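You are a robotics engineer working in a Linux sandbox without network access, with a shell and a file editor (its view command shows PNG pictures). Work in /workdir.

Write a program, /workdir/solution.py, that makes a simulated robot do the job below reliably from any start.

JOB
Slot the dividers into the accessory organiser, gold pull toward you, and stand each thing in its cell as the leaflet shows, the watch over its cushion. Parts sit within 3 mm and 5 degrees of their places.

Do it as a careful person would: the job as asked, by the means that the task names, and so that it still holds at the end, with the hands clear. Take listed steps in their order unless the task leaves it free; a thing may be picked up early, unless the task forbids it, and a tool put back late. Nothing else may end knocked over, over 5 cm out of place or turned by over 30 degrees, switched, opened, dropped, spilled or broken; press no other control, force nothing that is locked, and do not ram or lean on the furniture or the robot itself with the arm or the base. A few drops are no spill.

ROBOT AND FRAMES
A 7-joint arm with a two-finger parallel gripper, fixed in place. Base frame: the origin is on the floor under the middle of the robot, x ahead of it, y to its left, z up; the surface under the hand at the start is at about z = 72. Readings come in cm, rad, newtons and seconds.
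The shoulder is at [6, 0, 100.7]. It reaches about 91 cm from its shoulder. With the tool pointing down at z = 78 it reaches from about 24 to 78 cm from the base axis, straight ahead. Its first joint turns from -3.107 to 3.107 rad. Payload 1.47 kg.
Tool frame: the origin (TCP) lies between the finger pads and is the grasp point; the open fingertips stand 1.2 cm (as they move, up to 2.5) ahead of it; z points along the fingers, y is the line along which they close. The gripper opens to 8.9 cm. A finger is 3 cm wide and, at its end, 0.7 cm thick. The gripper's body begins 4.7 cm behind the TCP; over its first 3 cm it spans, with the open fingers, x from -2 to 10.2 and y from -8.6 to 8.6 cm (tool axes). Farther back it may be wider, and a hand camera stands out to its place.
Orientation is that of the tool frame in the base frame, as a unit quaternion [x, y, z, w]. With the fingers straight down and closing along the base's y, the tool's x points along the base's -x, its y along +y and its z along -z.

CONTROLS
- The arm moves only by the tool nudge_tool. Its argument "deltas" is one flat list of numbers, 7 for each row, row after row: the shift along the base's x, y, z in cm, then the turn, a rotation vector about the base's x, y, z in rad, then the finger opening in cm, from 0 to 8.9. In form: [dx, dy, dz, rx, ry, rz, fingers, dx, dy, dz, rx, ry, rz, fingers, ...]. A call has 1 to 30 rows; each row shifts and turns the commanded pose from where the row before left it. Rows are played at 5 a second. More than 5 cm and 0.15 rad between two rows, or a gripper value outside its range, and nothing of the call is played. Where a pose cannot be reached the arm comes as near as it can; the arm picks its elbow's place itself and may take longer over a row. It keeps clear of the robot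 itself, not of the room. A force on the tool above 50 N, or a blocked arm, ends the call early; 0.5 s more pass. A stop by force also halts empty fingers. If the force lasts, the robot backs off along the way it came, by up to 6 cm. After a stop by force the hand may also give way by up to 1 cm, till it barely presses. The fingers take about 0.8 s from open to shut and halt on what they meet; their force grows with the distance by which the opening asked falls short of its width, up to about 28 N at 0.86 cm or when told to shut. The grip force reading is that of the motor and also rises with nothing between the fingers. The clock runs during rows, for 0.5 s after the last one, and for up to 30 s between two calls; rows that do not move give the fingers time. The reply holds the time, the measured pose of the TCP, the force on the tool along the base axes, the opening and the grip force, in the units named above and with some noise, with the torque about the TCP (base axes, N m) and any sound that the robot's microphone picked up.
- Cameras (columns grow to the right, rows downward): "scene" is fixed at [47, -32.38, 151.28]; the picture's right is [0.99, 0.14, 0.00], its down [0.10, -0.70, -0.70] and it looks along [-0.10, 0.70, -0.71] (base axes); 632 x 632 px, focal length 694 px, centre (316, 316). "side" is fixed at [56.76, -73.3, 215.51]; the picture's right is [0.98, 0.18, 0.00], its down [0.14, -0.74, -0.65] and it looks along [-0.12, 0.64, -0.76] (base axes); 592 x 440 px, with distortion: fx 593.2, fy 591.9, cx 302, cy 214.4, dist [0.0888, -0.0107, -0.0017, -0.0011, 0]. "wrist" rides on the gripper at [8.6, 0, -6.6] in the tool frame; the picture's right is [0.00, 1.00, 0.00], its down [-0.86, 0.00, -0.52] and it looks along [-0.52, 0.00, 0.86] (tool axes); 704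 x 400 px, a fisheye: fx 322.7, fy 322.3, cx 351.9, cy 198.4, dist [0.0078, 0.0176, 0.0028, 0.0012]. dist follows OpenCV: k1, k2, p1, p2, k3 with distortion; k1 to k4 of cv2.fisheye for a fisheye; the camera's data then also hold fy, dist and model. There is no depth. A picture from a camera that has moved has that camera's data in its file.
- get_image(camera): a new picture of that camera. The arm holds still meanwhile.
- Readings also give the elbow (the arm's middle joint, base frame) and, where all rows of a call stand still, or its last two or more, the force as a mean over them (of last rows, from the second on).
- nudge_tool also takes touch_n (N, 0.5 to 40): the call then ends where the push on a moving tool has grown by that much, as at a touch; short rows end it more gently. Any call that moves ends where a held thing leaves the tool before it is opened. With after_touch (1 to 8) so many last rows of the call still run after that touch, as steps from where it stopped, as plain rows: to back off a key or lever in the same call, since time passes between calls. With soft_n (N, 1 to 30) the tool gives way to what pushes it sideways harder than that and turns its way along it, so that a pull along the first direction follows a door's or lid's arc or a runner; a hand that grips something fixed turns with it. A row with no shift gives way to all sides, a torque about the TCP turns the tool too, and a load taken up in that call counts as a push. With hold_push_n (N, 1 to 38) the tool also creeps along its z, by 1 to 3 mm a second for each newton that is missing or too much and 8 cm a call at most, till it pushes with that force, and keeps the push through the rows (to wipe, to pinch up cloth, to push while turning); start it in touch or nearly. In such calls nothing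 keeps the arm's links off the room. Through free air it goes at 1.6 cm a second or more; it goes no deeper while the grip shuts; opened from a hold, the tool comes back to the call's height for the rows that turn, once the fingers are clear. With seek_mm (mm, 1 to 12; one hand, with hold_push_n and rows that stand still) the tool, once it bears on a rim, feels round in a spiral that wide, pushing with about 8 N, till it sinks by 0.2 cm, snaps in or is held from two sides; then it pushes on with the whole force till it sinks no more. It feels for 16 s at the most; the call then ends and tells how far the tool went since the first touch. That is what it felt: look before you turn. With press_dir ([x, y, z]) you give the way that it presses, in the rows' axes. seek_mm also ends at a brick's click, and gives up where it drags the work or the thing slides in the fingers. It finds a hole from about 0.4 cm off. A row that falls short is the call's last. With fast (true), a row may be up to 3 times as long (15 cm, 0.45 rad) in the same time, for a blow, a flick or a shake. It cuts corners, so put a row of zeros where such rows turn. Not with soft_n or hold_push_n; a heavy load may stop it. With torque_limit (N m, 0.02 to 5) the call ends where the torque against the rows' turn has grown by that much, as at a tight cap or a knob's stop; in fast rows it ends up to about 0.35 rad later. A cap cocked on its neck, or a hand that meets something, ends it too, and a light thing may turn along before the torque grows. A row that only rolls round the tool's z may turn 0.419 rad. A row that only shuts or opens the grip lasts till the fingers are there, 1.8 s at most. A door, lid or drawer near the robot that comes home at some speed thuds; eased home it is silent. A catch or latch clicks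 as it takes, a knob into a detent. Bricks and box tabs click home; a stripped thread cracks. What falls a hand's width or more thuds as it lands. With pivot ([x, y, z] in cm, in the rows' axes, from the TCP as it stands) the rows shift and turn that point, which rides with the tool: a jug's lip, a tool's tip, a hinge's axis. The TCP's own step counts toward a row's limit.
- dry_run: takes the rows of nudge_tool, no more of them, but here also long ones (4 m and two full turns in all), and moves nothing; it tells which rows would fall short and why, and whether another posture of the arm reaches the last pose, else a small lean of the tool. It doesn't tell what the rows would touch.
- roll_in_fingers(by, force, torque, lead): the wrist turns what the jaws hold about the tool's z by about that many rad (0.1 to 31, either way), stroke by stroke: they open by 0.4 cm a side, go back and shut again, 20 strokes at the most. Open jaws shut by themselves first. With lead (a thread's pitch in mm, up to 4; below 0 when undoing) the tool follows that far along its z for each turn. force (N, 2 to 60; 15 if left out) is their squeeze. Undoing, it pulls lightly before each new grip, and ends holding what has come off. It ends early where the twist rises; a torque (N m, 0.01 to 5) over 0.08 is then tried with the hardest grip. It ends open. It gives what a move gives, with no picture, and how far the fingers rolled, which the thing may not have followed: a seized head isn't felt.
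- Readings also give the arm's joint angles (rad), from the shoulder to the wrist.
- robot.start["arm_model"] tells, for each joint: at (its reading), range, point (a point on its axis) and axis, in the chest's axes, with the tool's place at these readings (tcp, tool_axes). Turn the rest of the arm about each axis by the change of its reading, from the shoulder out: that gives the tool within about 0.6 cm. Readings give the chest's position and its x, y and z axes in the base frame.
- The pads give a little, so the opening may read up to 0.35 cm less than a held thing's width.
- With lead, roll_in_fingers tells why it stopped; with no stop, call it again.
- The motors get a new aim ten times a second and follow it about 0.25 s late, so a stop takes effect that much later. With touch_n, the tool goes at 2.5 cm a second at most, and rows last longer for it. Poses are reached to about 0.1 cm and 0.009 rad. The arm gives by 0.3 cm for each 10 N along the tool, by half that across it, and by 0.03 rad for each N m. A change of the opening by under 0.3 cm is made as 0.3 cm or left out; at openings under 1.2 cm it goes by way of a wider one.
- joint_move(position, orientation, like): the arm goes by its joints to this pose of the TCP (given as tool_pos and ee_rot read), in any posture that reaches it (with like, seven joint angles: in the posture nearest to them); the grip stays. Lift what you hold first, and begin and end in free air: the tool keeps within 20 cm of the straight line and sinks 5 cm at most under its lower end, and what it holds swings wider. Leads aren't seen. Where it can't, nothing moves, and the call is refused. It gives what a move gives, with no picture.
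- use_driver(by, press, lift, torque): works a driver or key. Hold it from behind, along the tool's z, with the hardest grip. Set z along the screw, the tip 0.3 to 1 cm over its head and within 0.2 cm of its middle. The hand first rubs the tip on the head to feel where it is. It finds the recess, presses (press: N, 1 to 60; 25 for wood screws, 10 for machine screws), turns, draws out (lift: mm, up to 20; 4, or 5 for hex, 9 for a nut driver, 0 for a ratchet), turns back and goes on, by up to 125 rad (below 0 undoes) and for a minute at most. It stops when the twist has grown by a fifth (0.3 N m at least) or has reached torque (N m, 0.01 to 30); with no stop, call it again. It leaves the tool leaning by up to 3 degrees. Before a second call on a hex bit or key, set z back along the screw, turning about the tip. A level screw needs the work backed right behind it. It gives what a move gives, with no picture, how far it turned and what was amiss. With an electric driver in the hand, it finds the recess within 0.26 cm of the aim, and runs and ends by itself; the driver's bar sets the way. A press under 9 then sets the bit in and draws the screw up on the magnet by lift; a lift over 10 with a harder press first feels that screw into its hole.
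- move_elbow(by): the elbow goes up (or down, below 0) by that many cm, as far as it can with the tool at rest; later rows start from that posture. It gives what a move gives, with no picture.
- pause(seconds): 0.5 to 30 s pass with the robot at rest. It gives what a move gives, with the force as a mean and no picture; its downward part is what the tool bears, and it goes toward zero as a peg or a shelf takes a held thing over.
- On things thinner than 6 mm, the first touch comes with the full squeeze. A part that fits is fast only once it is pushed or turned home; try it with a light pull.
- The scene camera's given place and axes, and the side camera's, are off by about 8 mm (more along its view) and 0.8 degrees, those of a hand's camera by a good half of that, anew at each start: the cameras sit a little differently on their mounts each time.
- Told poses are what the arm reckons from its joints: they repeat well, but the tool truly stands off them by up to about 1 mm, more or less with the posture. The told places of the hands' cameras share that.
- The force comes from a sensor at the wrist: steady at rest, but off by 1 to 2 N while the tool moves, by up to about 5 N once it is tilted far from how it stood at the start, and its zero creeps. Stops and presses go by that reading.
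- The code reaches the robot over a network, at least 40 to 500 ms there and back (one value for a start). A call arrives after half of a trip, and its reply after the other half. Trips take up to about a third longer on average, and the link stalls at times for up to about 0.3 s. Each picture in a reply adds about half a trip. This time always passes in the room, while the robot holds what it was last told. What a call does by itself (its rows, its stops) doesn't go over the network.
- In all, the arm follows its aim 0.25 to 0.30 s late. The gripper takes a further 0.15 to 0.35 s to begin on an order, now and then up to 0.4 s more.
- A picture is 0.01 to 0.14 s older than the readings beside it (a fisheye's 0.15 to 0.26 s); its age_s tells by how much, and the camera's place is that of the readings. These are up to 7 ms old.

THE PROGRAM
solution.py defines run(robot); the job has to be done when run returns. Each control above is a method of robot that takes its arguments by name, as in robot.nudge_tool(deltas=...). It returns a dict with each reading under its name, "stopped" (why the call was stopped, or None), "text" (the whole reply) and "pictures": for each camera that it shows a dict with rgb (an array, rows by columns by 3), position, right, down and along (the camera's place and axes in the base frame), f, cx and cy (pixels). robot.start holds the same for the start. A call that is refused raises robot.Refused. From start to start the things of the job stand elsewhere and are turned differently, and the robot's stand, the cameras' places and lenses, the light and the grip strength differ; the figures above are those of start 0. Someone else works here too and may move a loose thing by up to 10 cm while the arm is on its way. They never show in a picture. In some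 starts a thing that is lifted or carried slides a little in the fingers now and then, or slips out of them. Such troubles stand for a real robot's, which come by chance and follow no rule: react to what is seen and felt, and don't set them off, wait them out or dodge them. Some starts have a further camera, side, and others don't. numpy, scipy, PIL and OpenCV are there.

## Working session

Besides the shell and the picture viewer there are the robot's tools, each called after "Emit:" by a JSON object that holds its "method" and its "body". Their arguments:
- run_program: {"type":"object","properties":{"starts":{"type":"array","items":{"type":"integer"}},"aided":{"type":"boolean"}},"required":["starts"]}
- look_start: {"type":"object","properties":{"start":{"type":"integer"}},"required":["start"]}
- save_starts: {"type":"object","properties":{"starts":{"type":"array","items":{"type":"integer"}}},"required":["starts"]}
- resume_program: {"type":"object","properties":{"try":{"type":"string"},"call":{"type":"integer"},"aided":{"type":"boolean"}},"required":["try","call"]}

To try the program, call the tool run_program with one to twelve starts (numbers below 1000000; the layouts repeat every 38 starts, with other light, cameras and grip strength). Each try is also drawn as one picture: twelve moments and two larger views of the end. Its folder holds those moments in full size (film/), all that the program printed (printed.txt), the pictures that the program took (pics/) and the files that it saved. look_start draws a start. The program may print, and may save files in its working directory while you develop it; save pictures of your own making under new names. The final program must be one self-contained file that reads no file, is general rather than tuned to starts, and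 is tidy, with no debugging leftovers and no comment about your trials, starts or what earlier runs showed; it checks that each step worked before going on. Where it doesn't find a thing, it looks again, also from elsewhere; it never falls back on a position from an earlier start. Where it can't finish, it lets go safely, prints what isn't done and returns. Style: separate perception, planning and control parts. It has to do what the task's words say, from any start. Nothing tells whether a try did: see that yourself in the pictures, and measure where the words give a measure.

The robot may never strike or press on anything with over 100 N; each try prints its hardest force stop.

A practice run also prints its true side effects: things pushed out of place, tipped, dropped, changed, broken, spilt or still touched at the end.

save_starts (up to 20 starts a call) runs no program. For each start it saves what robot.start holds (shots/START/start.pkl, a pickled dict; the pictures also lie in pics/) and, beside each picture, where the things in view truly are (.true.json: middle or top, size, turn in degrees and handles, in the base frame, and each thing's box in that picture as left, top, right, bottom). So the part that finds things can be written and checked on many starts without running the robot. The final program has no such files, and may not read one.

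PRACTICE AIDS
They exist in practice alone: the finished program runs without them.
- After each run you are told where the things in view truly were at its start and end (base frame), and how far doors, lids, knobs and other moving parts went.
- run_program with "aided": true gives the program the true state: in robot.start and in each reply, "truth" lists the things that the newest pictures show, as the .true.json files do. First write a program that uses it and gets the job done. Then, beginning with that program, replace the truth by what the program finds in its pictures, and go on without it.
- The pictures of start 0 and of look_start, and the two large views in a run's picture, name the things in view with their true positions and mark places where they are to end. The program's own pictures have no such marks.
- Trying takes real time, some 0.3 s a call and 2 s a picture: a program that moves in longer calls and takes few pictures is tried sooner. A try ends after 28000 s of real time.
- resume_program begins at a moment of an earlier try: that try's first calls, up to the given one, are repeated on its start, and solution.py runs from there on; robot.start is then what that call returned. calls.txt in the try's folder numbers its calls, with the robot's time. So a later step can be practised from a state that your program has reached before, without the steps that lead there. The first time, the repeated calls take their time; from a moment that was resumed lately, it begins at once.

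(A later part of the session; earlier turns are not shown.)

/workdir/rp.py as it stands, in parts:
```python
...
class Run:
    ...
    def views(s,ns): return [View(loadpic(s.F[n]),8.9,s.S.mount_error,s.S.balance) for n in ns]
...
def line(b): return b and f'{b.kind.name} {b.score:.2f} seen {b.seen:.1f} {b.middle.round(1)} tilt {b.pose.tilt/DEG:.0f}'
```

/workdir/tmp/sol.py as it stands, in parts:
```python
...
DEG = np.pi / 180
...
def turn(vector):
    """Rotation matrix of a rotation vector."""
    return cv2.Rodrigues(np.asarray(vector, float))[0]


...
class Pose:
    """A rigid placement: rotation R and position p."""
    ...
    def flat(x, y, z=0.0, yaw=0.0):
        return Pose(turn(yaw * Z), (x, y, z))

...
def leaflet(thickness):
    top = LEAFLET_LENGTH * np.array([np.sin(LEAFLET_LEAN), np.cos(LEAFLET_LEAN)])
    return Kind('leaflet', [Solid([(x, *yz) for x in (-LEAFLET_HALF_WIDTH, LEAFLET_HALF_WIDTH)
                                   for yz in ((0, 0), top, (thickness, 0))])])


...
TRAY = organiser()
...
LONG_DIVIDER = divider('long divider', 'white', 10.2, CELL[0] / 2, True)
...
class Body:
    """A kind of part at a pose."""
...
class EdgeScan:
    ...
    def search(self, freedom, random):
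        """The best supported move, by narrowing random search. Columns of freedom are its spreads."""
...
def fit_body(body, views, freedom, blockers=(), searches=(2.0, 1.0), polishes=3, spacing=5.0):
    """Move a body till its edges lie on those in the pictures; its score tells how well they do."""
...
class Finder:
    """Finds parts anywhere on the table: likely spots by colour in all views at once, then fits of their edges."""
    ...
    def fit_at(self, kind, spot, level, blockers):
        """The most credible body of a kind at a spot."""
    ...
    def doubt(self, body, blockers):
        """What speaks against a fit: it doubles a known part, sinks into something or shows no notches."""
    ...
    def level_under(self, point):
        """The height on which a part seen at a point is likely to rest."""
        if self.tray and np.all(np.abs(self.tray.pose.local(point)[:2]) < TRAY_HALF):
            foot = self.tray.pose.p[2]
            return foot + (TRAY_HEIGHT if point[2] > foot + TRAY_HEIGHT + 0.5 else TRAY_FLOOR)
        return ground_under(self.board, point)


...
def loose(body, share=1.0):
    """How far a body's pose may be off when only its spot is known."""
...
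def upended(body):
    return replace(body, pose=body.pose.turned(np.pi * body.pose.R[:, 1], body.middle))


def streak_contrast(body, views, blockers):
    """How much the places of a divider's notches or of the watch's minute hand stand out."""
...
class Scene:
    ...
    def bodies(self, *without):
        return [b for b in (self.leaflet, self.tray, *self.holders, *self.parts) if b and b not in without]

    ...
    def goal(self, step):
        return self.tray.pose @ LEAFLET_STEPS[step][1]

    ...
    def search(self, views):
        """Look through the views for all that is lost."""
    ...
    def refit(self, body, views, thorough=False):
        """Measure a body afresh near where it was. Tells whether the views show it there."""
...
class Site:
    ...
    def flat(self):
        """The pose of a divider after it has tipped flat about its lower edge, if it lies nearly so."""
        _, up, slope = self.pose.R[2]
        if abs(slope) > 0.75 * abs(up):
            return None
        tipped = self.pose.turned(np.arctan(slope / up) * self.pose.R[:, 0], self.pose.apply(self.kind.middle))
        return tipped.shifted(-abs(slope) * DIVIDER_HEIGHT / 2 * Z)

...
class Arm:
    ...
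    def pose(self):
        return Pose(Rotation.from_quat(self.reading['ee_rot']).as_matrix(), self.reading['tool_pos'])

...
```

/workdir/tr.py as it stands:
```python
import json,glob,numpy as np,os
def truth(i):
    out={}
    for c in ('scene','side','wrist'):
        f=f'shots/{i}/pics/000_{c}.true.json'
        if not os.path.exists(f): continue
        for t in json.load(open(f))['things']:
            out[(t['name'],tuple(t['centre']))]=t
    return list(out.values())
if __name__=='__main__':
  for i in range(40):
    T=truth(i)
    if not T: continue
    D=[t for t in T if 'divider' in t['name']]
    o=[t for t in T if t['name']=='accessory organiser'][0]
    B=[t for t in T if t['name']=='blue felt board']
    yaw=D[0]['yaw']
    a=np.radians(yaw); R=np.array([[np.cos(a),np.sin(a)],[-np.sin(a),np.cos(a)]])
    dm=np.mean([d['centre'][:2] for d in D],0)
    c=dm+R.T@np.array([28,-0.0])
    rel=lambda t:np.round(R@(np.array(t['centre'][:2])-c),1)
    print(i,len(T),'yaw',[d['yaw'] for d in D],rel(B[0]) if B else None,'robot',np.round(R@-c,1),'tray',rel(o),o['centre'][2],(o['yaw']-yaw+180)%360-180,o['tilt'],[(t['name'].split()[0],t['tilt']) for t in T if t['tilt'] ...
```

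View /workdir/tmp/a.png

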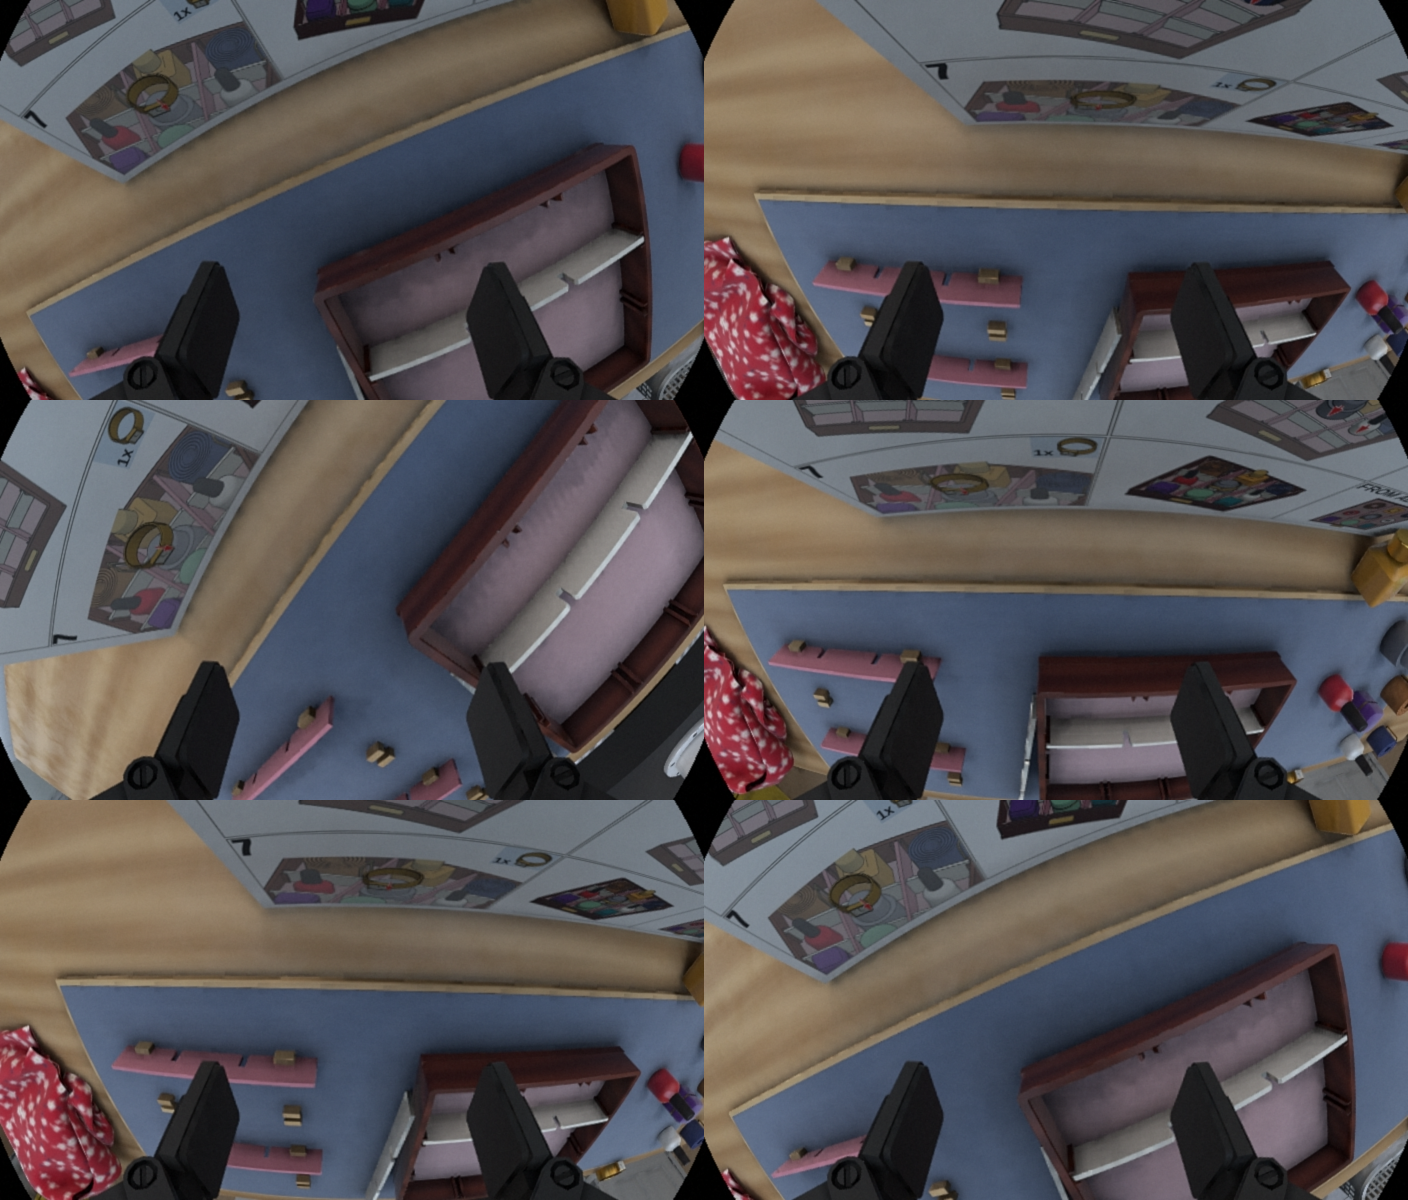

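```bash
cd /workdir && cat src/e_*.py | sed -n '120,340p'; cat src/d_*.py | sed -n '120,201p'
```

```text
        if height not in self._pixels:
            pixels = [v.project(self.plan.points(height)).astype(np.float32) for v in self.views]
            self._pixels[height] = [(p, v.sees(p)) for p, v in zip(pixels, self.views)]
        total = sum(np.log(v.sample(v.likeness(material), p) + 0.15) * shown
                    for v, (p, shown) in zip(self.views, self._pixels[height]))
        return np.exp((total + 0.7 * np.log(0.15)) / (sum(shown for _, shown in self._pixels[height]) + 0.7))

    def spots(self, kind, height, lying, count, taken=()):
        """The spots and turns at which a slice looks most like the kind's cross-section."""
        material = kind.solids[0].material
        evidence = self.evidence(material, height).astype(np.float32)
        best, best_yaw = np.full(evidence.shape, -1.0), np.zeros(evidence.shape)
        for yaw, stencil in stencils(kind, lying, self.plan.pitch):
            match = cv2.filter2D(evidence, -1, stencil)
            best_yaw[match > best], best = yaw, np.maximum(match, best)
        points, found = self.plan.points(height), []
        for body in taken:
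            if (kind, body.kind) != (WATCH, CUSHION) and (body.kind is not HOLDERS or not kind.plate):
                near = np.linalg.norm(points - body.middle, axis=2) < body.kind.reach + 1
                away = np.min([s.distance(body.pose.local(points[near])) for s in body.kind.solids], 0)
                margin = (0.6 * (body.kind is kind) if kind.plate else 1.2)
                best[near] = np.where(away < margin, -1, best[near])
        for _ in range(count):
            k = np.unravel_index(best.argmax(), best.shape)
            found.append(Spot(best[k], Pose.flat(*points[k], self.board.pose.yaw + best_yaw[k]), lying))
            off = found[-1].pose.local(points)
            best[(np.abs(off[..., 0]) < max(3, kind.reach)) & (np.abs(off[..., 1]) < 3)] = -1
        return found

    def resting_poses(self, kind, spot, level):
        """The ways in which a part may stand, lean or lie at a spot, on something at a level."""
        upright = Pose(spot.pose.R, (*spot.pose.p[:2], level))
        if kind.plate and self.tray:
            rolls = (55, 90, 125) if spot.lying else (0, 30, -30)
            turns = [spot.pose.R @ turn(pitch * DEG * Y) @ turn(roll * DEG * X) for pitch in (0, 7, -7, 14, -14)
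                     for roll in rolls]
            return [Pose(R, spot.pose.p + shift * spot.pose.R[:, 0] - R @ kind.middle) for R in turns
                    for shift in (0, -2, 2)]
        if kind.symmetry == 2:
            return [upright]
        poses = [upright.turned(a * DEG * Z) for a in ((0, 30, 60) if kind.symmetry == 4 else (0,))]
        local = self.board.pose.local(upright.p)[:2]
        overhang = np.abs(local) - BOARD_HALF
        for k in np.flatnonzero(np.abs(overhang) < 3):
            lean = 16 * DEG * np.cross(Z, self.board.pose.R[:, k] * np.sign(local[k]))
            middle = np.array([*upright.p[:2], self.board.pose.p[2] - 0.45])
            poses += [Pose(p.R, middle).turned(lean) for p in poses if p.tilt < 0.01]
        main, tilts = kind.solids[0], [90]
        if self.tray and np.all(np.abs(self.tray.pose.local(upright.p)[:2]) < TRAY_HALF + 4):
            tilts += [30, 60, 125]
        turns = [turn(a * DEG * Z) @ turn(tilt * DEG * Y) for tilt in tilts for a in range(0, 360, 30)]
        for R in turns + [turn(np.pi * Y)] * bool(self.tray and not kind.drum):
            foot = ((kind.points - main.centre) @ R[2]).min()
            poses.append(Pose(R, upright.p - foot * Z - R @ main.centre))
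        return poses

    def fit_at(self, kind, spot, level, blockers):
        """The most credible body of a kind at a spot."""
        views = best_views(self.views, spot.pose.p, 6)
        guesses = [Body(kind, pose) for pose in self.resting_poses(kind, spot, level)]
        rough = sorted((fit_body(g, views, loose(g), blockers, (2.0,), 1, 8.0) for g in guesses), key=credit)
        fits = [fit_body(g, self.views, loose(g), blockers, (1.5, 1.0)) for g in rough[-3:]]
        if kind.symmetry != 2:
            fits.append(fit_body(guesses[0], self.views, freedom_of(guesses[0], 0.5, 0.1, 0, 0.25), blockers))
        for fit in fits:
            fit.score -= self.doubt(fit, blockers)
        return max(fits, key=credit)

    def doubt(self, body, blockers):
        """What speaks against a fit: it doubles a known part, sinks into something or shows no notches."""
        doubled = any(b.kind is body.kind and np.linalg.norm(b.middle - body.middle) < 1.2 for b in blockers)
        corners = body.pose.apply(body.kind.points)
        sunk = depth_in_ground(self.board, body) > 0.9 or any(
            solid.distance(b.pose.local(corners)).min() < -1.2 for b in blockers for solid in b.kind.solids)
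        plain = (body.kind.plate and self.tray
                 and max(streak_contrast(b, self.views, blockers) for b in (body, upended(body))) < 0.1)
        return doubled + 0.3 * sunk + 0.3 * bool(plain)

    def find(self, kind, blockers):
        """The best fitting body of a kind; its score tells whether it is really there."""
        if kind.plate and self.tray:
            slices = list(itertools.product((0.4, 1.3, 2.2, 3.1, 4.0, 4.9), (False, True)))
        else:
            heights = (2.2,) if kind.symmetry == 2 else (0.6, 2.4, 4.2, 5.6) if self.tray else (0.6,)
            slices = [(height, False) for height in heights]
        spots = sorted((s for slice_ in slices for s in self.spots(kind, *slice_, 8, blockers)),
                       key=lambda s: -s.strength)
        best = Body(kind, self.board.pose, -1.0)
        for spot in spots[:12 if self.tray else 8]:
            if best.score > (SURE_FIT if spot.strength > 0.6 * spots[0].strength else FAIR_FIT):
                break
            fit = self.fit_at(kind, spot, self.level_under(spot.pose.p), blockers)
            best = max(best, fit, key=credit) if fit.seen > 0.8 else best
        if best.score < POOR_FIT:
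            return best
        return stand_level(face_right_way(best, self.views, blockers), self.views, blockers)

    def level_under(self, point):
        """The height on which a part seen at a point is likely to rest."""
        if self.tray and np.all(np.abs(self.tray.pose.local(point)[:2]) < TRAY_HALF):
            foot = self.tray.pose.p[2]
            return foot + (TRAY_HEIGHT if point[2] > foot + TRAY_HEIGHT + 0.5 else TRAY_FLOOR)
        return ground_under(self.board, point)


SURE_FIT, FAIR_FIT, POOR_FIT = 0.75, 0.55, 0.42


def credit(body):
    """A fit's score, with the odds that most things stand upright."""
    return body.score - 0.08 * (body.pose.tilt > 35 * DEG)


def best_views(views, point, count):
    """The nearest views that show a point."""
    showing = [v for v in views if v.sees(v.project(point[None]))[0]]
    return sorted(showing, key=lambda v: np.linalg.norm(v.eye - point))[:count]


def loose(body, share=1.0):
    """How far a body's pose may be off when only its spot is known."""
    if body.kind is TRAY:
        return share * freedom_of(body, 0.6, 0.15, 0, 0.04)
    if body.kind.plate:
        along = body.pose.R[:, 0]
        turns = [np.r_[0, 0, 0, axis] for axis in (0.15 * along, 0.03 * np.cross(Z, along), 0.03 * Z)]
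        return share * np.column_stack([freedom_of(body, 0.5, 0.3, 0, 0), *turns])
    return share * freedom_of(body, 0.5, 0.35, 0.14, 0.25)


def upended(body):
    return replace(body, pose=body.pose.turned(np.pi * body.pose.R[:, 1], body.middle))


def streak_contrast(body, views, blockers):
    """How much the places of a divider's notches or of the watch's minute hand stand out."""
    contrasts = [0.05]
    for view, (middle, half) in itertools.product(views, body.kind.streaks):
        facing = unit(body.pose.local(view.eye) - middle)[1] * np.sign(middle[1])
        patch = np.array([-1, 0, 1])[:, None, None] * Z + np.linspace(-3, 3, 13)[:, None] * X
        points = body.pose.apply(middle + half * patch)
        pixels = view.project(points)
        if facing > 0.25 and view.sees(pixels).all() and not any(
                b.hides(view.eye, points[1] + 0.35 * unit(view.eye - points[1])).any() for b in blockers):
            shade = view.sample(view.colours(), pixels).mean(0) * EdgeScan.CONTRAST
            contrasts.append(np.sqrt(((shade[4:9] - shade[0]) * (shade[4:9] - shade[-1])).sum(1).max(initial=0)))
    return np.mean(contrasts)


def right_way_up(body, views, blockers):
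    """Settle which end is up, of a part whose ends look much alike."""
    other = upended(body)
    if not body.kind.streaks:
        other = face_right_way(fit_body(other, views, loose(other, 0.4), blockers, (1.2,), 3, 4.0), views, blockers)
        return other if other.score > body.score + 0.05 else body
    if streak_contrast(other, views, blockers) < 1.3 * streak_contrast(body, views, blockers):
        return body
    return fit_body(other, views, loose(other, 0.3), blockers, (), 3, 3.0)


def face_right_way(body, views, blockers):
    """Settle which way a pull, a buckle or a watch face points."""
    if body.kind is TRAY:
        trays = [Body(TRAY, body.pose.turned(k * np.pi * Z), body.score, body.seen) for k in (0, 1)]
        pulls = [Body(PULL, tray.pose) for tray in trays]
        scores = [fit_body(p, views, freedom_of(p, 0.05, 0.1, 0, 0), [body, *blockers], (), 1, 2.0).score
                  for p in pulls]
        return trays[int(np.argmax(scores))]
    if body.kind.plate:
        return right_way_up(body, views, blockers)
    if body.kind.symmetry != 1:
        return body
    guesses = [Body(body.kind, body.pose @ Pose.flat(0, 0, 0, a)) for a in np.arange(0, 360, 20) * DEG]
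    guesses = [fit_body(g, views, freedom_of(g, 0.1, 0.05, 0.02, 0.12), blockers, (1.0,), 1, 4.0) for g in guesses]
    best = max(guesses, key=lambda b: b.score)
    return fit_body(best, views, loose(best, 0.3), blockers, (), 3, 3.0)


def stand_level(body, views, blockers):
    """Fit a thing that seems almost upright once more, as quite upright. A real lean fits much better than that."""
    most = 7 * DEG if body.kind.plate else 20 * DEG
    if body.kind is TRAY or body.pose.tilt > most or (body.kind.plate and abs(body.pose.R[2, 0]) > 1.2 * DEG):
        return body
    level = Body(body.kind, body.pose.levelled(body.middle))
    level = fit_body(level, views, freedom_of(level, 0.1, 0.1, 0, 0.05), blockers, (), 3, 3.0)
    return level if body.pose.tilt < 7 * DEG or level.score > body.score - 0.12 else body


@cache
def coil_pattern():
    """Spots on a coiled belt's top with their shade: the band is light, the gaps and the hole are dark."""
    spots = Plan(Pose(p=4 * Z), (2.2, 2.2), 0.02).points()
    radius = np.linalg.norm(spots[..., :2], axis=2)
    turns = (radius - 0.61) / 0.3 - np.arctan2(spots[..., 1], spots[..., 0]) / (2 * np.pi) % 1
    gap = (np.abs(wrap(turns, 1)) < 0.12) & (turns > 0.5)
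    shade = ndimage.gaussian_filter((turns > 0) * np.where(gap, 0.5, 1), 2.5)
    keep = (radius > 0.45) & (radius < 2) & np.all(np.indices(radius.shape) % 2 == 0, 0)
    return spots[keep], shade[keep]


def coil_turn(pose, view):
    """By how much a belt is turned from a pose, going by its coil's inner end, and how well the coil matches."""
    spots, shade = coil_pattern()
    grey = view.rgb.mean(2)
    inner_end = np.linalg.norm(spots[:, :2] - (0.75, 0), axis=1) < 0.35

    def mismatch(shift, spin, rows):
        pixels = view.project((pose @ Pose.flat(*shift, spin)).apply(spots[rows]))
        seen = ndimage.map_coordinates(grey, pixels.T[::-1], order=1)
        return unit(seen - seen.mean()) - unit(shade[rows] - shade[rows].mean())
    centring = least_squares(mismatch, np.zeros(3), x_scale=(1, 1, 6), args=(0.0, ~inner_end), max_nfev=20)
    spin = min(np.arange(-20, 20.1, 0.5) * DEG, key=lambda a: np.linalg.norm(mismatch(centring.x, a, inner_end)))
    return spin, 1 - centring.cost


def align_coil(body, views):
    """A belt's pose with its turn about its axis taken from the views that show its coil."""
    turns = [spin for spin, match in (coil_turn(body.pose, view) for view in views) if match > 0.8]
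    return body.pose @ Pose.flat(0, 0, 0, np.median(turns)) if turns else body.pose
        shade = colour * self.CONTRAST
        jump = np.linalg.norm(at(shade, 1) - at(shade, -1), axis=2)
        inner, outer = at(shade, 0) - at(shade, -2), at(shade, 0) - at(shade, 2)
        streak = np.sqrt(np.maximum((inner * outer).sum(2), 0))
        sharp = np.where(ridge[:, None], streak, jump)
        around = ndimage.uniform_filter1d(sharp, 7, axis=1)
        support = np.clip(sharp - 0.5 * around, 0, None)
        support = support / (support + 0.06)
        # Sunlight washes the colour out of the things' glossy tops, so there it cannot speak against an edge.
        glare = np.clip((at(colour, -2)[..., 0] - view.balance[0] - 0.5) / 0.25, 0, 0.85) * (kind.reach < 6)
        for index in np.unique(solid[solid >= 0]):
            rows = solid == index
            if kind.solids[index].material:
                like = view.sample(view.likeness(kind.solids[index].material), line[rows])
                inside, outside = (at(like, -2) + at(like, -3)) / 2, (at(like, 2) + at(like, 3)) / 2
                support[rows] *= (0.25 + 0.75 * np.maximum(inside, glare[rows])) * (1 - 0.4 * outside)
                support[rows] += 0.35 * (inside - outside)
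        return support, sharp, motion, weight, solid < 0

    def score(self, moves):
        """Mean support after each of several small moves (shift, turn about the middle)."""
        index = np.clip(np.rint(moves @ self.motion.T).astype(int) + self.span, 0, 2 * self.span)
        return (self.support[np.arange(self.count), index] @ self.weight - self.chance) / self.whole

    def search(self, freedom, random):
        """The best supported move, by narrowing random search. Columns of freedom are its spreads."""
        mean, spread = np.zeros(freedom.shape[1]), np.eye(freedom.shape[1])
        for count in (700, 300, 200, 150):
            tries = mean + random.standard_normal((count, len(mean))) @ spread
            tries[0] = mean
            elite = tries[np.argsort(0.004 * (tries ** 2).sum(1) - self.score(tries @ freedom.T))[:count // 25 + 2]]
            mean = (elite.mean(0) + elite[0]) / 2
            spread = np.linalg.cholesky(np.cov(elite.T) + 0.03 * spread.T @ spread).T
        return freedom @ elite[0]

    def polish(self, freedom):
        """The move that puts the edge points on the nearest crests, by robust least squares."""
        rows, motion = np.arange(self.count), self.motion @ freedom
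        crest = (self.sharp >= np.roll(self.sharp, 1, 1)) & (self.sharp >= np.roll(self.sharp, -1, 1))
        crest[:, [0, -1]] = False
        nearness = np.exp(-0.5 * (np.arange(-self.span, self.span + 1) / 2.0) ** 2)
        merit = np.maximum(self.support, 0) * crest * nearness
        k = np.clip(merit.argmax(1), 1, 2 * self.span - 1)
        before, peak, after = (self.sharp[rows, k + d] for d in (-1, 0, 1))
        offset = k - self.span + np.clip(0.5 * (after - before) / (2 * peak - before - after + 1e-6), -0.5, 0.5)
        trust = self.weight * np.maximum(self.support[rows, k], 0) ** 2 * crest[rows, k]
        move = np.zeros(freedom.shape[1])
        for scale in (1.5, 1.0, 0.7, 0.6):
            w = trust / (1 + ((offset - motion @ move) / scale) ** 2)
            move = np.linalg.solve(motion.T @ (motion * w[:, None]) + np.eye(len(move)), motion.T @ (w * offset))
        return freedom @ move


def freedom_of(body, shift, lift, tilt, spin):
    """Spreads of a body's pose: level shift, height, tilt and turn about its own axis."""
    R = body.pose.R
    spin = spin if body.kind.symmetry else 0
    columns = [np.r_[s * a, 0, 0, 0] for s, a in ((shift, X), (shift, Y), (lift, Z)) if s]
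    columns += [np.r_[0, 0, 0, s * a] for s, a in zip((tilt, tilt, spin), R.T) if s]
    return np.stack(columns, 1)


def fit_body(body, views, freedom, blockers=(), searches=(2.0, 1.0), polishes=3, spacing=5.0):
    """Move a body till its edges lie on those in the pictures; its score tells how well they do."""
    random = np.random.default_rng(0)
    body = Body(body.kind, body.pose)

    def moved(move):
        return Body(body.kind, body.pose.turned(move[3:], body.middle).shifted(move[:3]))
    for k, step in enumerate(searches):
        scan = EdgeScan(body, views, blockers, step, 14, 1.5 * spacing)
        if scan.count < 12:
            return body
        body = moved(scan.search(freedom * 0.5 ** k, random))
    for k in range(polishes + 1):
        scan = EdgeScan(body, views, blockers, 1.0, 4, spacing)
        if scan.count < 12:
            return body
        if k < polishes:
            body = moved(scan.polish(freedom))
    body.score, body.seen = float(scan.score(np.zeros((1, 6)))[0]), scan.seen
    return body
```

```bash
cd /workdir && cat sreg.py; sed -n '100,194p' src/b_*.py; ls runs | tr '\n' ' '
```

```text
from rp import *
from tr import truth
for st in sys.argv[1:]:
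    R=Run(st);S=R.S;t0=time.process_time();S.search(R.views(R.N[:12]));T=truth(int(st)%38);out=[]
    for b in [S.tray]+S.parts:
        if b is None: out.append('LOST');continue
        d=min([np.linalg.norm(true_body(t).middle-b.middle) for t in T if kind_of(t) is b.kind],default=-1)
        out.append(f'{b.score:.2f}'+(f'(d{d:.1f} t{b.pose.tilt/DEG:.0f})' if abs(d)>0.45 else ''))
    print(st,' '.join(out),round(time.process_time()-t0),flush=True)
def ring_case(name, material):
    shell = square_column([(1.8, 0.72, 0), (2, 0.72, 0.3), (2, 0.72, 3.8), (1.65, 0.72, 4.6)], material)
    return Kind(name, [shell], [Mark(rounded_square(2.02, 0.72, 2.48), ridge=True)], 4,
                [Hold(0.3, 4.1, 4.0), end_to_end(4.6, 2.0)], drum=True)


def balm_pot(name):
    return Kind(name, [lathe([(2.15, 0), (2.35, 3.35), (2.35, 4.6)], 'green')],
                [Mark(circle(2.36, 3.35), ridge=True)], 0, [Hold(0.3, 4.6, 4.7), end_to_end(4.6, 2.1)], drum=True)


def watch(name):
    return Kind(name, [lathe([(2.42, 0), (2.42, 1.8)], 'gold'), box((-0.95, 0.95), (-2.88, -2.3), (0, 1.8), 'gold')],
                [Mark(circle(2.28, 1.8), True, 0.5)], 1, [Hold(0.2, 1.8, 4.9), end_to_end(1.8, 2.4)],
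                bore=2.15, drum=True, streaks=[(np.array([0, -2.9, 1.2]), 0.14)])  # its minute hand


def divider(name, material, half, notch_at, notches_up):
    y = (-DIVIDER_THICKNESS / 2, DIVIDER_THICKNESS / 2)
    low, high = (0, DIVIDER_HEIGHT / 2), (DIVIDER_HEIGHT / 2, DIVIDER_HEIGHT)
    whole, cut = (low, high) if notches_up else (high, low)
    near, far = notch_at - 0.27, notch_at + 0.27
    solids = [box((-half, half), y, whole, material)]
    solids += [box(x, y, cut, material) for x in ((-half, -far), (-near, near), (far, half))]
    holds = [Hold(0.3, DIVIDER_HEIGHT, DIVIDER_THICKNESS, Pose(p=x * X), 0.25 * abs(x))
             for x in (0, 1.2, -1.2, 6.2, -6.2, 7.5, -7.5)]
    notches = [(np.array([x, side, np.mean(cut)]), 0.3) for x in (-notch_at, notch_at) for side in y]
    return Kind(name, solids, [], 2, holds, plate=True, streaks=notches)


def organiser():
    outer, inner, top = TRAY_HALF, TRAY_HALF - TRAY_WALL + 0.02, TRAY_HEIGHT - 0.05
    corners = np.array([(-1, -1), (1, -1), (1, 1), (-1, 1), (-1, -1)])
    walls = [Solid([(*(c * half), z) for c in corners[k:k + 2]
                    for half, z in ((outer, 0), (outer, top), (inner + 0.12, 0), (inner, top))], 'mahogany')
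             for k in range(4)]
    lining = box(*zip(-inner, inner), (TRAY_FLOOR - 0.02, TRAY_FLOOR), 'lining')
    midway, pitches = TRAY_HALF - TRAY_WALL / 2, range(-48, 49, 12)
    holds = [Hold(1.8, TRAY_HEIGHT, TRAY_WALL, Pose.flat(*(side * midway), 0, yaw + flip), 0, pitches)
             for side, yaw in (((0, 1), 0), ((1, 0), np.pi / 2), ((-1, 0), np.pi / 2)) for flip in (0, np.pi)]
    return Kind('organiser', [*walls, lining], [], 2, holds)


def leaflet(thickness):
    top = LEAFLET_LENGTH * np.array([np.sin(LEAFLET_LEAN), np.cos(LEAFLET_LEAN)])
    return Kind('leaflet', [Solid([(x, *yz) for x in (-LEAFLET_HALF_WIDTH, LEAFLET_HALF_WIDTH)
                                   for yz in ((0, 0), top, (thickness, 0))])])


def cell(column, row, z=0.0):
    return Pose(p=(column * CELL[0], row * CELL[1], TRAY_FLOOR + z))


BOARD = Kind('board', [box((-FELT_HALF[0], FELT_HALF[0]), (-FELT_HALF[1], FELT_HALF[1]), (-0.01, 0), 'felt')])
LEAFLET_SHEET, LEAFLET_STAND = leaflet(0.1), leaflet(19.3)
HOLDERS = Kind('holders', [box((x - 0.85, x + 0.85), (-0.85, 0.85), (0, 1.1)) for x in (-6.5, 6.5)])
TRAY = organiser()
PULL = Kind('pull', [box((-2.1, 2.1), (-TRAY_HALF[1] - 1.3, -TRAY_HALF[1]), (2.8, 3.5), 'gold')])
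LONG_DIVIDER = divider('long divider', 'white', 10.2, CELL[0] / 2, True)
SHORT_DIVIDER = divider('short divider', 'rose', 9.0, CELL[1] / 2, False)
CUSHION, WATCH = cushion('watch cushion'), watch('watch')

# The leaflet's steps in their order: each part with its place in the organiser's frame.
LEAFLET_STEPS = [
    (LONG_DIVIDER, cell(0, 0.5)), (LONG_DIVIDER, cell(0, -0.5)),
    (SHORT_DIVIDER, cell(-0.5, 0).turned(np.pi / 2 * Z)), (SHORT_DIVIDER, cell(0.5, 0).turned(np.pi / 2 * Z)),
    (belt('tan belt', 'tan'), cell(-1, 1)), (scent_bottle('scent bottle'), cell(0, 1)),
    (belt('navy belt', 'navy'), cell(1, 1)),
    (varnish('red varnish', 'red'), cell(-1, 0)), (CUSHION, cell(0, 0)),
    (varnish('white varnish', 'white'), cell(1, 0)),
    (ring_case('purple ring case', 'purple'), cell(-1, -1)), (balm_pot('balm pot'), cell(0, -1)),
    (ring_case('teal ring case', 'teal'), cell(1, -1)),
    (WATCH, cell(0, 0, 3.2))]
DIVIDER_STEPS, THING_STEPS = range(4), range(4, len(LEAFLET_STEPS))
RESTS_ON = {SHORT_DIVIDER: LONG_DIVIDER, WATCH: CUSHION}

# Each material's colour against the felt's (see View.colours): the mean, and the lower triangle
# of the root of the covariance.
PALETTE = {
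    'amber': ((0.13, 0.39, -0.75), (0.340, -0.017, 0.043, -0.018, -0.108, 0.126)),
    'black': ((-0.60, 0.13, -0.12), (0.337, -0.015, 0.063, -0.012, -0.005, 0.045)),
    'felt': ((0.00, 0.00, 0.00), (0.237, -0.002, 0.026, 0.001, -0.008, 0.023)),
    'gold': ((-0.07, 0.30, -0.72), (0.446, -0.008, 0.084, -0.004, -0.138, 0.086)),
    'green': ((0.43, -0.18, -0.32), (0.298, -0.015, 0.040, 0.003, 0.005, 0.027)),
    'grey': ((0.08, 0.10, -0.10), (0.365, -0.014, 0.033, 0.008, -0.016, 0.027)),
    'lining': ((0.20, 0.28, -0.14), (0.248, 0.001, 0.022, 0.001, -0.002, 0.020)),
    'mahogany': ((-0.58, 0.49, -0.21), (0.377, -0.016, 0.106, -0.007, -0.041, 0.043)),
    'navy': ((-0.28, -0.03, 0.24), (0.356, 0.001, 0.059, -0.004, -0.056, 0.044)),
    'purple': ((-0.08, 0.40, 0.40), (0.331, -0.011, 0.074, 0.013, 0.104, 0.061)),
    'red': ((-0.25, 1.05, -0.07), (0.319, -0.028, 0.212, -0.023, 0.048, 0.092)),
    'rose': ((0.03, 0.47, -0.08), (0.369, -0.017, 0.038, 0.002, -0.002, 0.027)),
    'tan': ((-0.01, 0.47, -0.55), (0.320, -0.010, 0.037, 0.002, -0.046, 0.052)),
    'teal': ((-0.15, -0.50, -0.12), (0.313, -0.023, 0.186, 0.017, -0.024, 0.031)),
    'white': ((0.52, 0.12, -0.20), (0.380, -0.011, 0.030, 0.002, -0.012, 0.026)),
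    'wood': ((0.43, 0.28, -0.42), (0.291, -0.024, 0.035, 0.026, -0.032, 0.037))}
002_start1 005_start2 006_start2 007_start14 008_start2 009_start0 009_start19 009_start4 009_start5 010_start1 010_start11 010_start14 010_start15 010_start21 010_start23 010_start29 010_start32 010_start7 010_start8 011_start0 011_start3 012_start0 012_start3 012_start9 013_start3 014_start42 014_start45 014_start57 014_start61 015_start100 015_start101 015_start102 016_start103 016_start104 016_start105 016_start106 016_start107 016_start108 017_start0 017_start12 017_start13 017_start2 017_start3 017_start9 018_start12 018_start2 018_start3 019_start12 019_start2 020_start2 021_start2 022_start109 022_start110 022_start111 023_start112 023_start113 023_start114 024_start115 024_start116 025_start118 025_start119 025_start120 025_start121 026_start122 026_start125 026_start128 026_start129 026_start132 026_start133 026_start137 026_start143 026_start146 026_start148 026_start150 026_start153 028_start125 028_start128 028_start132 028_start133 028_start137 028_start143 028_start146 029_start160 029_start161 029_start162 029_start163 029_start166 029_start167 029_start170 029_start171 030_start173 030_start175 030_start180 030_start181 030_start182 030_start184 030_start186 030_start188 
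```

```bash
cd /workdir && sed -n '95,122p' src/e_*.py; cat > tmp/t181.py <<'E'
import sys;sys.path.insert(0,'/workdir')
from rp import *
r=Run(181);S=r.S
S.search(r.views(r.N[:12]))
for b in [S.tray]+S.parts: print(line(b))
R=turn(-90*DEG*Z);S.tray=Body(TRAY,Pose(R,np.array([45.7,0,72.9])+R@(0,0.65,0)))
S.refit(S.tray,r.views([522,524,526]));print(line(S.tray))
S.parts[0]=Body(LONG_DIVIDER,S.goal(0));S.parts[1]=None
print('leaflet',S.leaflet.pose.p,S.leaflet.pose.yaw/DEG)
for lo,hi in ((441,474),(482,517)):
    V=r.views([n for n in r.N if lo<=n<=hi]);F=Finder(V,S.board,S.tray);kind=LONG_DIVIDER;bl=S.bodies()
    slices = list(itertools.product((0.4, 1.3, 2.2, 3.1, 4.0, 4.9), (False, True)))
    spots = sorted((s for slice_ in slices for s in F.spots(kind, *slice_, 8, bl)), key=lambda s: -s.strength)
    for k,s in enumerate(spots[:40]):
        near=np.linalg.norm(s.pose.p[:2]-(41.4,12.4))<5
        if k<12 or near:
            f=F.fit_at(kind,s,F.level_under(s.pose.p),bl) if k<6 or near and k<25 else None
            print(k,round(s.strength,2),s.pose.p.round(1),round(s.pose.yaw/DEG),s.lying,line(f),f and round(F.doubt(f,bl),2))
    t=Body(kind,Pose.flat(41.4,12.4,72.9,173*DEG));f=fit_body(t,V,loose(t),bl);print('true',line(f),F.doubt(f,bl),[streak_contrast(b,V,bl) for b in (f,upended(f))])
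pickle.dump(0,open('tmp/x.pkl','wb'))
E
time python3 tmp/t181.py
```

```text
    """For each turn about the vertical, weights that are positive on a kind's cross-section and negative around it."""
    reach = pitch * np.ceil(kind.reach / pitch + 5)
    grid, found = Plan(Pose(), (reach, reach), pitch), []
    cut = Pose(turn(np.pi / 2 * X), kind.middle[2] * Y) if lying else Pose(p=-0.9 * Z)
    for yaw in np.arange(0, 180, 2.0) * DEG if kind.symmetry == 2 else [0.0]:
        points = (Pose.flat(0, 0, 0, yaw) @ cut).local(grid.local)
        away = np.min([s.distance(points) for s in kind.solids if s.material == kind.solids[0].material], 0)
        if kind.bore:
            away = np.maximum(away, kind.bore - np.linalg.norm(points[..., :2], axis=-1))
        inside, around = away < 0.1, (away > 0.9) & (away < 1.9)
        found.append((yaw, (inside / inside.sum() - around / around.sum()).astype(np.float32)))
    return found


class Finder:
    """Finds parts anywhere on the table: likely spots by colour in all views at once, then fits of their edges."""

    def __init__(self, views, board, tray=None):
        """Once the organiser is known, parts may also have fallen into it or onto each other."""
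        self.views, self.board, self.tray = views, board, tray
        self.plan = Plan(board.pose @ Pose(p=(5, 5, 0)), (65, 33), 0.4)
        self._pixels = {}

    def evidence(self, material, height):
        """For each spot of a level slice, how well the views agree that the material is there."""
        if height not in self._pixels:
            pixels = [v.project(self.plan.points(height)).astype(np.float32) for v in self.views]
            self._pixels[height] = [(p, v.sees(p)) for p, v in zip(pixels, self.views)]
organiser 0.83 seen 7.1 [42.6 -0.5 75. ] tilt 0
long divider 0.93 seen 7.5 [48.4 28.  74.5] tilt 0
long divider 1.02 seen 7.2 [35.4 28.  74.5] tilt 0
short divider 1.00 seen 7.9 [54.9 28.  74.4] tilt 0
short divider 1.01 seen 7.4 [41.9 28.  74.5] tilt 0
tan belt 1.06 seen 6.4 [ 47.1 -40.   75. ] tilt 0
scent bottle 0.86 seen 8.0 [ 66.1 -19.2  75.1] tilt 66
navy belt 1.17 seen 3.2 [ 32.8 -50.6  74.1] tilt 0
red varnish 1.07 seen 7.5 [ 50.  -22.7  76.4] tilt 0
watch cushion 0.86 seen 8.0 [ 56.5 -31.3  75.9] tilt 0
white varnish 1.07 seen 8.0 [ 35.4 -38.4  76.5] tilt 0
purple ring case 0.98 seen 8.9 [ 45.7 -31.2  75.2] tilt 0
balm pot 0.82 seen 7.1 [ 56.  -39.7  75.1] tilt 0
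teal ring case 1.10 seen 6.2 [ 68.8 -32.2  74.1] tilt 0
watch 0.45 seen 7.1 [ 27.3 -29.5  73. ] tilt 0
organiser 0.90 seen 0.0 [46.2 -0.  75. ] tilt 0
leaflet [67.64  1.27 71.84] -89.09492748982757
0 0.54 [67.8 -6.  73.1] -90 False long divider 0.29 seen 7.6 [67.7 -5.7 73.9] tilt 0 0.3
1 0.52 [67.4 -6.4 74. ] -90 False long divider 0.29 seen 6.9 [67.7 -8.1 73.9] tilt 1 0.3
2 0.52 [67.4  9.6 73.1] -88 False long divider 0.56 seen 7.0 [67.9 12.1 73.7] tilt 24 0.0
3 0.51 [40.2 43.2 73.1] 0 False long divider 0.04 seen 6.1 [38.2 42.8 73. ] tilt 50 0.3
4 0.43 [68.2  1.6 73.1] -88 True long divider 0.62 seen 3.4 [68.7  3.6 72. ] tilt 64 0.3
5 0.43 [ 81.8 -70.   73.1] 0 True long divider -0.12 seen 3.8 [ 79.5 -70.9  71.4] tilt 123 0.6
6 0.43 [50.6 43.2 73.1] 0 False None None
7 0.42 [67.8  1.2 74. ] -88 True None None
8 0.4 [67.4  4.  74. ] -90 False None None
9 0.4 [67.4 -0.4 74.9] 88 False None None
10 0.39 [61.  32.8 73.1] -90 False None None
11 0.38 [ 71.4 -70.   73.1] 0 True None None
32 0.31 [41.  12.4 75.8] -6 False None None
true long divider 1.03 seen 3.5 [41.3 12.4 74.5] tilt 2 0.0 [np.float64(0.271556031703949), np.float64(0.07717473693192005)]
0 0.53 [61.  32.8 73.1] -90 False long divider 0.07 seen 7.9 [61.2 30.8 73.4] tilt 22 0.3
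1 0.51 [67.8 -7.2 73.1] -88 False long divider 0.32 seen 5.2 [67.7 -8.8 73.3] tilt 18 0.3
2 0.5 [67.  11.2 73.1] -88 False long divider 0.58 seen 6.9 [67.8 12.  73.8] tilt 20 0.0
3 0.48 [67.4 -7.2 74. ] -90 False long divider 0.34 seen 5.5 [67.6 -8.8 73.4] tilt 18 0.3
4 0.48 [40.6 43.2 73.1] 0 False long divider 0.09 seen 7.3 [38.9 42.6 73.6] tilt 48 0.3
5 0.46 [68.2  1.6 73.1] -88 True long divider 0.65 seen 3.4 [68.8  3.2 72. ] tilt 68 0.3
6 0.45 [67.8  1.2 74. ] -88 True None None
7 0.43 [61.  22.4 73.1] -90 False None None
8 0.42 [ 80.2 -70.   73.1] -2 True None None
9 0.42 [51.  43.2 73.1] 0 False None None
10 0.41 [67.8 12.  73.1] -86 True None None
11 0.4 [66.6 -6.4 74.9] -90 False None None
19 0.35 [41.  12.4 75.8] -6 False long divider 0.98 seen 4.8 [41.3 12.4 74.6] tilt 1 0.0
26 0.3 [39.4 12.8 74.9] -6 False None None
true long divider 0.98 seen 4.8 [41.3 12.4 74.6] tilt 1 0.0 [np.float64(0.28644288539886475), np.float64(0.0670706981793046)]
real	1m42.758s
user	2m19.867s
sys	0m0.535s
```

```bash
cd /workdir && cat fp.py; cat dbg.py; grep -n "def hides" -A16 src/*.py | cut -d- -f3- ; ls runs/028_start125 runs/018_start12 runs/022_start110; ls *.py; ls runs/*/search*.pkl 2>/dev/null | wc -l
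```

```text
"""true score and best false score (true one left as unknown) for each thing"""
from rp import *
from tr import truth
for st in sys.argv[1:]:
    R=Run(st);S=R.S;V=R.views(R.N[:12]);T={kind_of(t):true_body(t) for t in truth(int(st)%38) if kind_of(t)};F=Finder(V,S.board);out=[]
    for k in THINGS:
        a=b=-1
        for s in F.spots(k,0.6,False,4,[S.leaflet]):
            f=F.fit_at(k,s,F.level_under(s.pose.p),[S.leaflet])
            d=np.linalg.norm(f.middle-T[k].middle)
            if d<1: a=max(a,f.score)
            elif d>3.5: b=max(b,f.score)
        out.append(f'{k.name.split()[0]} {a:.2f}/{b:.2f}')
    print(st,' '.join(out),flush=True)
import pickle, sys, time, traceback
class Spy:
    def __init__(s, robot):
        s.r=robot; s.start=robot.start; s.Refused=robot.Refused; s.log=[]; s.n=0; s.job=None; s.truth={}; s.t=0; s.n0=0
    def where(s):
        f=sys._getframe(2); out=[]
        while f and f.f_code.co_name not in ('run','<module>'):
            out.append(f.f_code.co_name); f=f.f_back
        return '/'.join(n for n in out[::-1] if n not in ('follow','picture','<listcomp>','work','do_steps','keep_trying','move','view','carry_out','experiment','take2'))
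    def dropping(s,L):
        k=s.job.scene.parts.index(L.body)
        if k in s.todrop: s.todrop.remove(k); return True
    def state(s):
        j=s.job; S=j.scene; P=lambda b: b and (b.pose.R,b.pose.p,b.score)
        return dict(mount=S.mount_error,balance=S.balance,board=P(S.board),leaflet=P(S.leaflet),tray=P(S.tray),parts=[P(b) for b in S.parts],holders=[P(b) for b in S.holders],
                    divided=S.divided,tumbled=set(S.tumbled),sight=j.hand.sight_error.copy(),load=(l:=j.hand.load) and (S.parts.index(l.body) if l.body in S.parts else -1,l.held.R,l.held.p))
    def __getattr__(s,name):
        def call(**kw):
            if s.n-s.n0>=CAP: raise SystemError('call cap')
            w=s.where(); L=s.job and s.job.hand.load
            if DROP and name=='nudge_tool' and L and w in ('place/travel','travel') and s.dropping(L):
                d=np.reshape(kw['deltas'],(-1,7)).copy(); k=int(s.rng.integers(0,max(1,len(d)-3))); asked=d[0,6]; d=d[:k+4]; d[k:,6]=min(L.width+1.5,8.9)
                s.out(f'    # INJECT {L.body.kind.name} row {k} of {len(kw["deltas"])//7}'); print(f'<drop {L.body.kind.name} {s.n}>',end=' ')
                s.r.nudge_tool(deltas=d.ravel().tolist()); s.n+=1; r=dict(s.r.nudge_tool(deltas=[0,0,0,0,0,0,asked]),stopped='the held thing left the tool')
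            else: r=getattr(s.r,name)(**kw)
            s.n+=1; e=dict(n=s.n,name=name,where=w,kw=kw,r={k:v for k,v in r.items() if k!='pictures'})
            if name=='get_image':
                e['cam']={k:v for k,v in r['pictures'][kw['camera']].items() if k!='rgb'}; e['state']=s.state(); e['width']=s.job.arm.opening
            elif 'tool_pos' in r:
                s.t=r['time']
                f=lambda v,n=2:' '.join(f'{x:.{n}f}' for x in v)
                s.out(f"{s.n} {r['time']:.0f}s {w} rows {len(kw.get('deltas',[]))//7} p {f(r['tool_pos'])} F {f(r['contact_force'],1)} M {f(r['moment'])} w {r['width']:.2f} g {r['finger_force']:.0f} {(r['stopped'] or '').replace('stopped in row','STOP').split(';')[0].replace(': the force on the tool changed by as much as was asked','')}")
            s.log.append(e); return r
        return call
    def out(s,t): s.lines=getattr(s,'lines',[]) if 'lines' in s.__dict__ else []; s.lines.append(t)
    def save(s):
        pickle.dump(dict(log=s.log,start=s.start,state=s.state()),open('log.pkl','wb')); open('log.txt','w').write('\n'.join(s.lines)+'\n')
def trace(spy,cls,name,show):
    old=getattr(cls,name)
    def new(self,*a,**k):
        t0=time.process_time(); r=old(self,*a,**k)
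        try: t=show(self,r,*a,**k)
        except Exception as e: t=f'trace error {e!r}'
        if t: spy.out(f'    # {name} {t} ({time.process_time()-t0:.1f}s)')
        return r
    new.__name__=name; setattr(cls,name,new)
RESUME=None
DROP=None
CAP=1700
def restore(job,st):
    S=job.scene;B=lambda k,v:v and Body(k,Pose(v[0],v[1]),v[2])
    S.mount_error,S.balance=st['mount'],st['balance'];S.board=B(BOARD,st['board']);S.leaflet=B(LEAFLET_STAND,st['leaflet']);S.tray=B(TRAY,st['tray'])
    S.holders=[B(HOLDERS,v) for v in st['holders']];S.parts=[B(k,v) for (k,_),v in zip(LEAFLET_STEPS,st['parts'])]
    job.arm.asked=st['asked'];S.divided=st.get('divided',False);S.tumbled=st.get('tumbled',set());job.hand.sight_error=st.get('sight',np.zeros(3))
    if st['load']:
        body=S.parts[st['load'][0]] if st['load'][0]>=0 else S.tray;held=Pose(*st['load'][1:]);g=Grasp(held.inv(),job.arm.opening)
        job.hand.load=Load(body,held,job.arm.opening,job.planner.mover(body).source,body.pose@g.tool,g.width+2)
    job.eyes.survey=lambda *a:None
def run(robot):
    spy=Spy(robot); spy.lines=[]
    if RESUME:
        import base64; st=pickle.loads(base64.b64decode(RESUME)); spy.start={**st['start'],**robot.start}; spy.start.update({k:st['start'][k] for k in ('arm_model','chest axes','chest position')}); spy.n=spy.n0=st['n']
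    job=spy.job=Job(spy); S=job.scene
    if RESUME: restore(job,st)
    spy.rng=np.random.default_rng(int(abs(robot.start['tool_pos'][0]*977+robot.start['joint angles'][3]*1e5+sum(p['rgb'][::9,::9].sum() for p in robot.start['pictures'].values()))))
    spy.todrop=list(DROP(spy.rng)) if DROP else []
    take=Hand.take
    def take2(self,*a): take(self,*a); self.view()
    Hand.take=take2
    r2=lambda v:np.round(np.asarray(v,float),2).tolist()
    trace(spy,Scene,'refit',lambda s,r,b,*a,**k:f'{b.kind.name} {r} score {b.score:.2f} mid {r2(b.middle)} yaw {b.pose.yaw/DEG:.1f} tilt {b.pose.tilt/DEG:.1f}')
    trace(spy,Scene,'in_place',lambda s,r,k,*a:(r or S.tray and S.parts[k] and S.in_organiser(S.parts[k])) and sys._getframe(2).f_code.co_name=='place' and f'{k} {r} off {r2(s.goal(k).local(s.parts[k].middle)-s.parts[k].kind.middle)} angle {s.misfit(k)[2]/DEG:.1f}')
    trace(spy,Scene,'search',lambda s,r,*a,**k:' '.join(f'{b.score:.2f}' if b else 'LOST' for b in [s.tray]+s.parts))
    trace(spy,Scene,'lose',lambda s,r,b,**k:b.kind.name)
    trace(spy,Hand,'learn_aim',lambda s,r,b:s.sight_error.any() and S.in_organiser(b) and f'{r2(s.sight_error)}')
    trace(spy,Scene,'calibrate',lambda s,r,*a:f'{r} {np.round(s.mount_error,3)} board {s.board.score:.2f} {r2(s.board.pose.p)}')
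    for nm in ('transfer','touch_up'): trace(spy,Planner,nm,lambda s,m,*a,**k:m and f'{m.body.kind.name} final {m.final} cost {m.cost:.1f} grasp {r2(m.take.grasp.tool.p)} '+' '.join(f'[lee {c.leeway:.2f} open {c.opening:.2f} lean {np.arccos(-c.tool.R[2,2]*0.999999)/DEG:.0f} p {r2(c.tool.p)}]' for c in (m.take,m.put)))
    old=Trouble.__init__
    def init(self,*a): old(self,*a); spy.out(f'    # TROUBLE {a}'); print(f'[{spy.n}]',end=' ')
    Trouble.__init__=init
    try: experiment(job,spy) if 'experiment' in globals() else job.run()
    except Exception: print(traceback.format_exc()[-(40 if spy.n-spy.n0>=CAP else 900):])
    finally: spy.save(); print('calls',spy.n,'time',round(spy.t),'cpu',round(time.process_time()),'MB',__import__('resource').getrusage(0).ru_maxrss//1024)
src/d_fit.py:19:    def hides(self, eye, points, grow=0.1):
        hidden = np.zeros(len(points), bool)
        sight = unit(points - eye)
        offset = self.middle - eye
        near = np.linalg.norm(np.cross(sight, offset), axis=1) < self.kind.reach + grow
        if near.any():
            local_eye, local = self.pose.local(eye), self.pose.local(points[near])
            hidden[near] = np.any([s.crossed(local_eye, local, grow) for s in self.kind.solids], 0)
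        return hidden


def outline(kind, eye, spacing):
    """The visible edges of a kind from an eye in its own frame.

    Gives points, tangents, each point's solid (-1 on a mark), whether it is a ridge, and a weight.
    The tangents of a solid's edge run so that tangent x line of sight points out of it.
    """
runs/018_start12:
calls.txt
film
film.png
log.pkl
log.txt
pics
printed.txt
solution.py

runs/022_start110:
calls.txt
film
film.png
log.pkl
log.txt
pics
printed.txt
solution.py

runs/028_start125:
calls.txt
film
film.png
log.pkl
log.txt
pics
printed.txt
solution.py
belts.py
bias.py
build.py
cal.py
chk.py
col.py
col2.py
col3.py
dbg.py
dev.py
e1.py
e2.py
e3.py
e4.py
ed.py
ends.py
fp.py
geo.py
inhand.py
mem.py
mont.py
p1.py
p2.py
p3.py
p4.py
p5.py
replay.py
resume.py
rp.py
score.py
sheet.py
slides.py
slog.py
solution.py
sreg.py
t1.py
t10.py
t11.py
t12.py
t13.py
t14.py
t15.py
t16.py
t17.py
t2.py
t3.py
t4.py
t5.py
t6.py
t7.py
t8.py
t9.py
tilt.py
tr.py
tr2.py
v1.py
v2.py
v3.py
v4.py
v5.py
v6.py
wrap.py
x1.py
x2.py
x3.py
x4.py
x5.py
xlib.py
0
```

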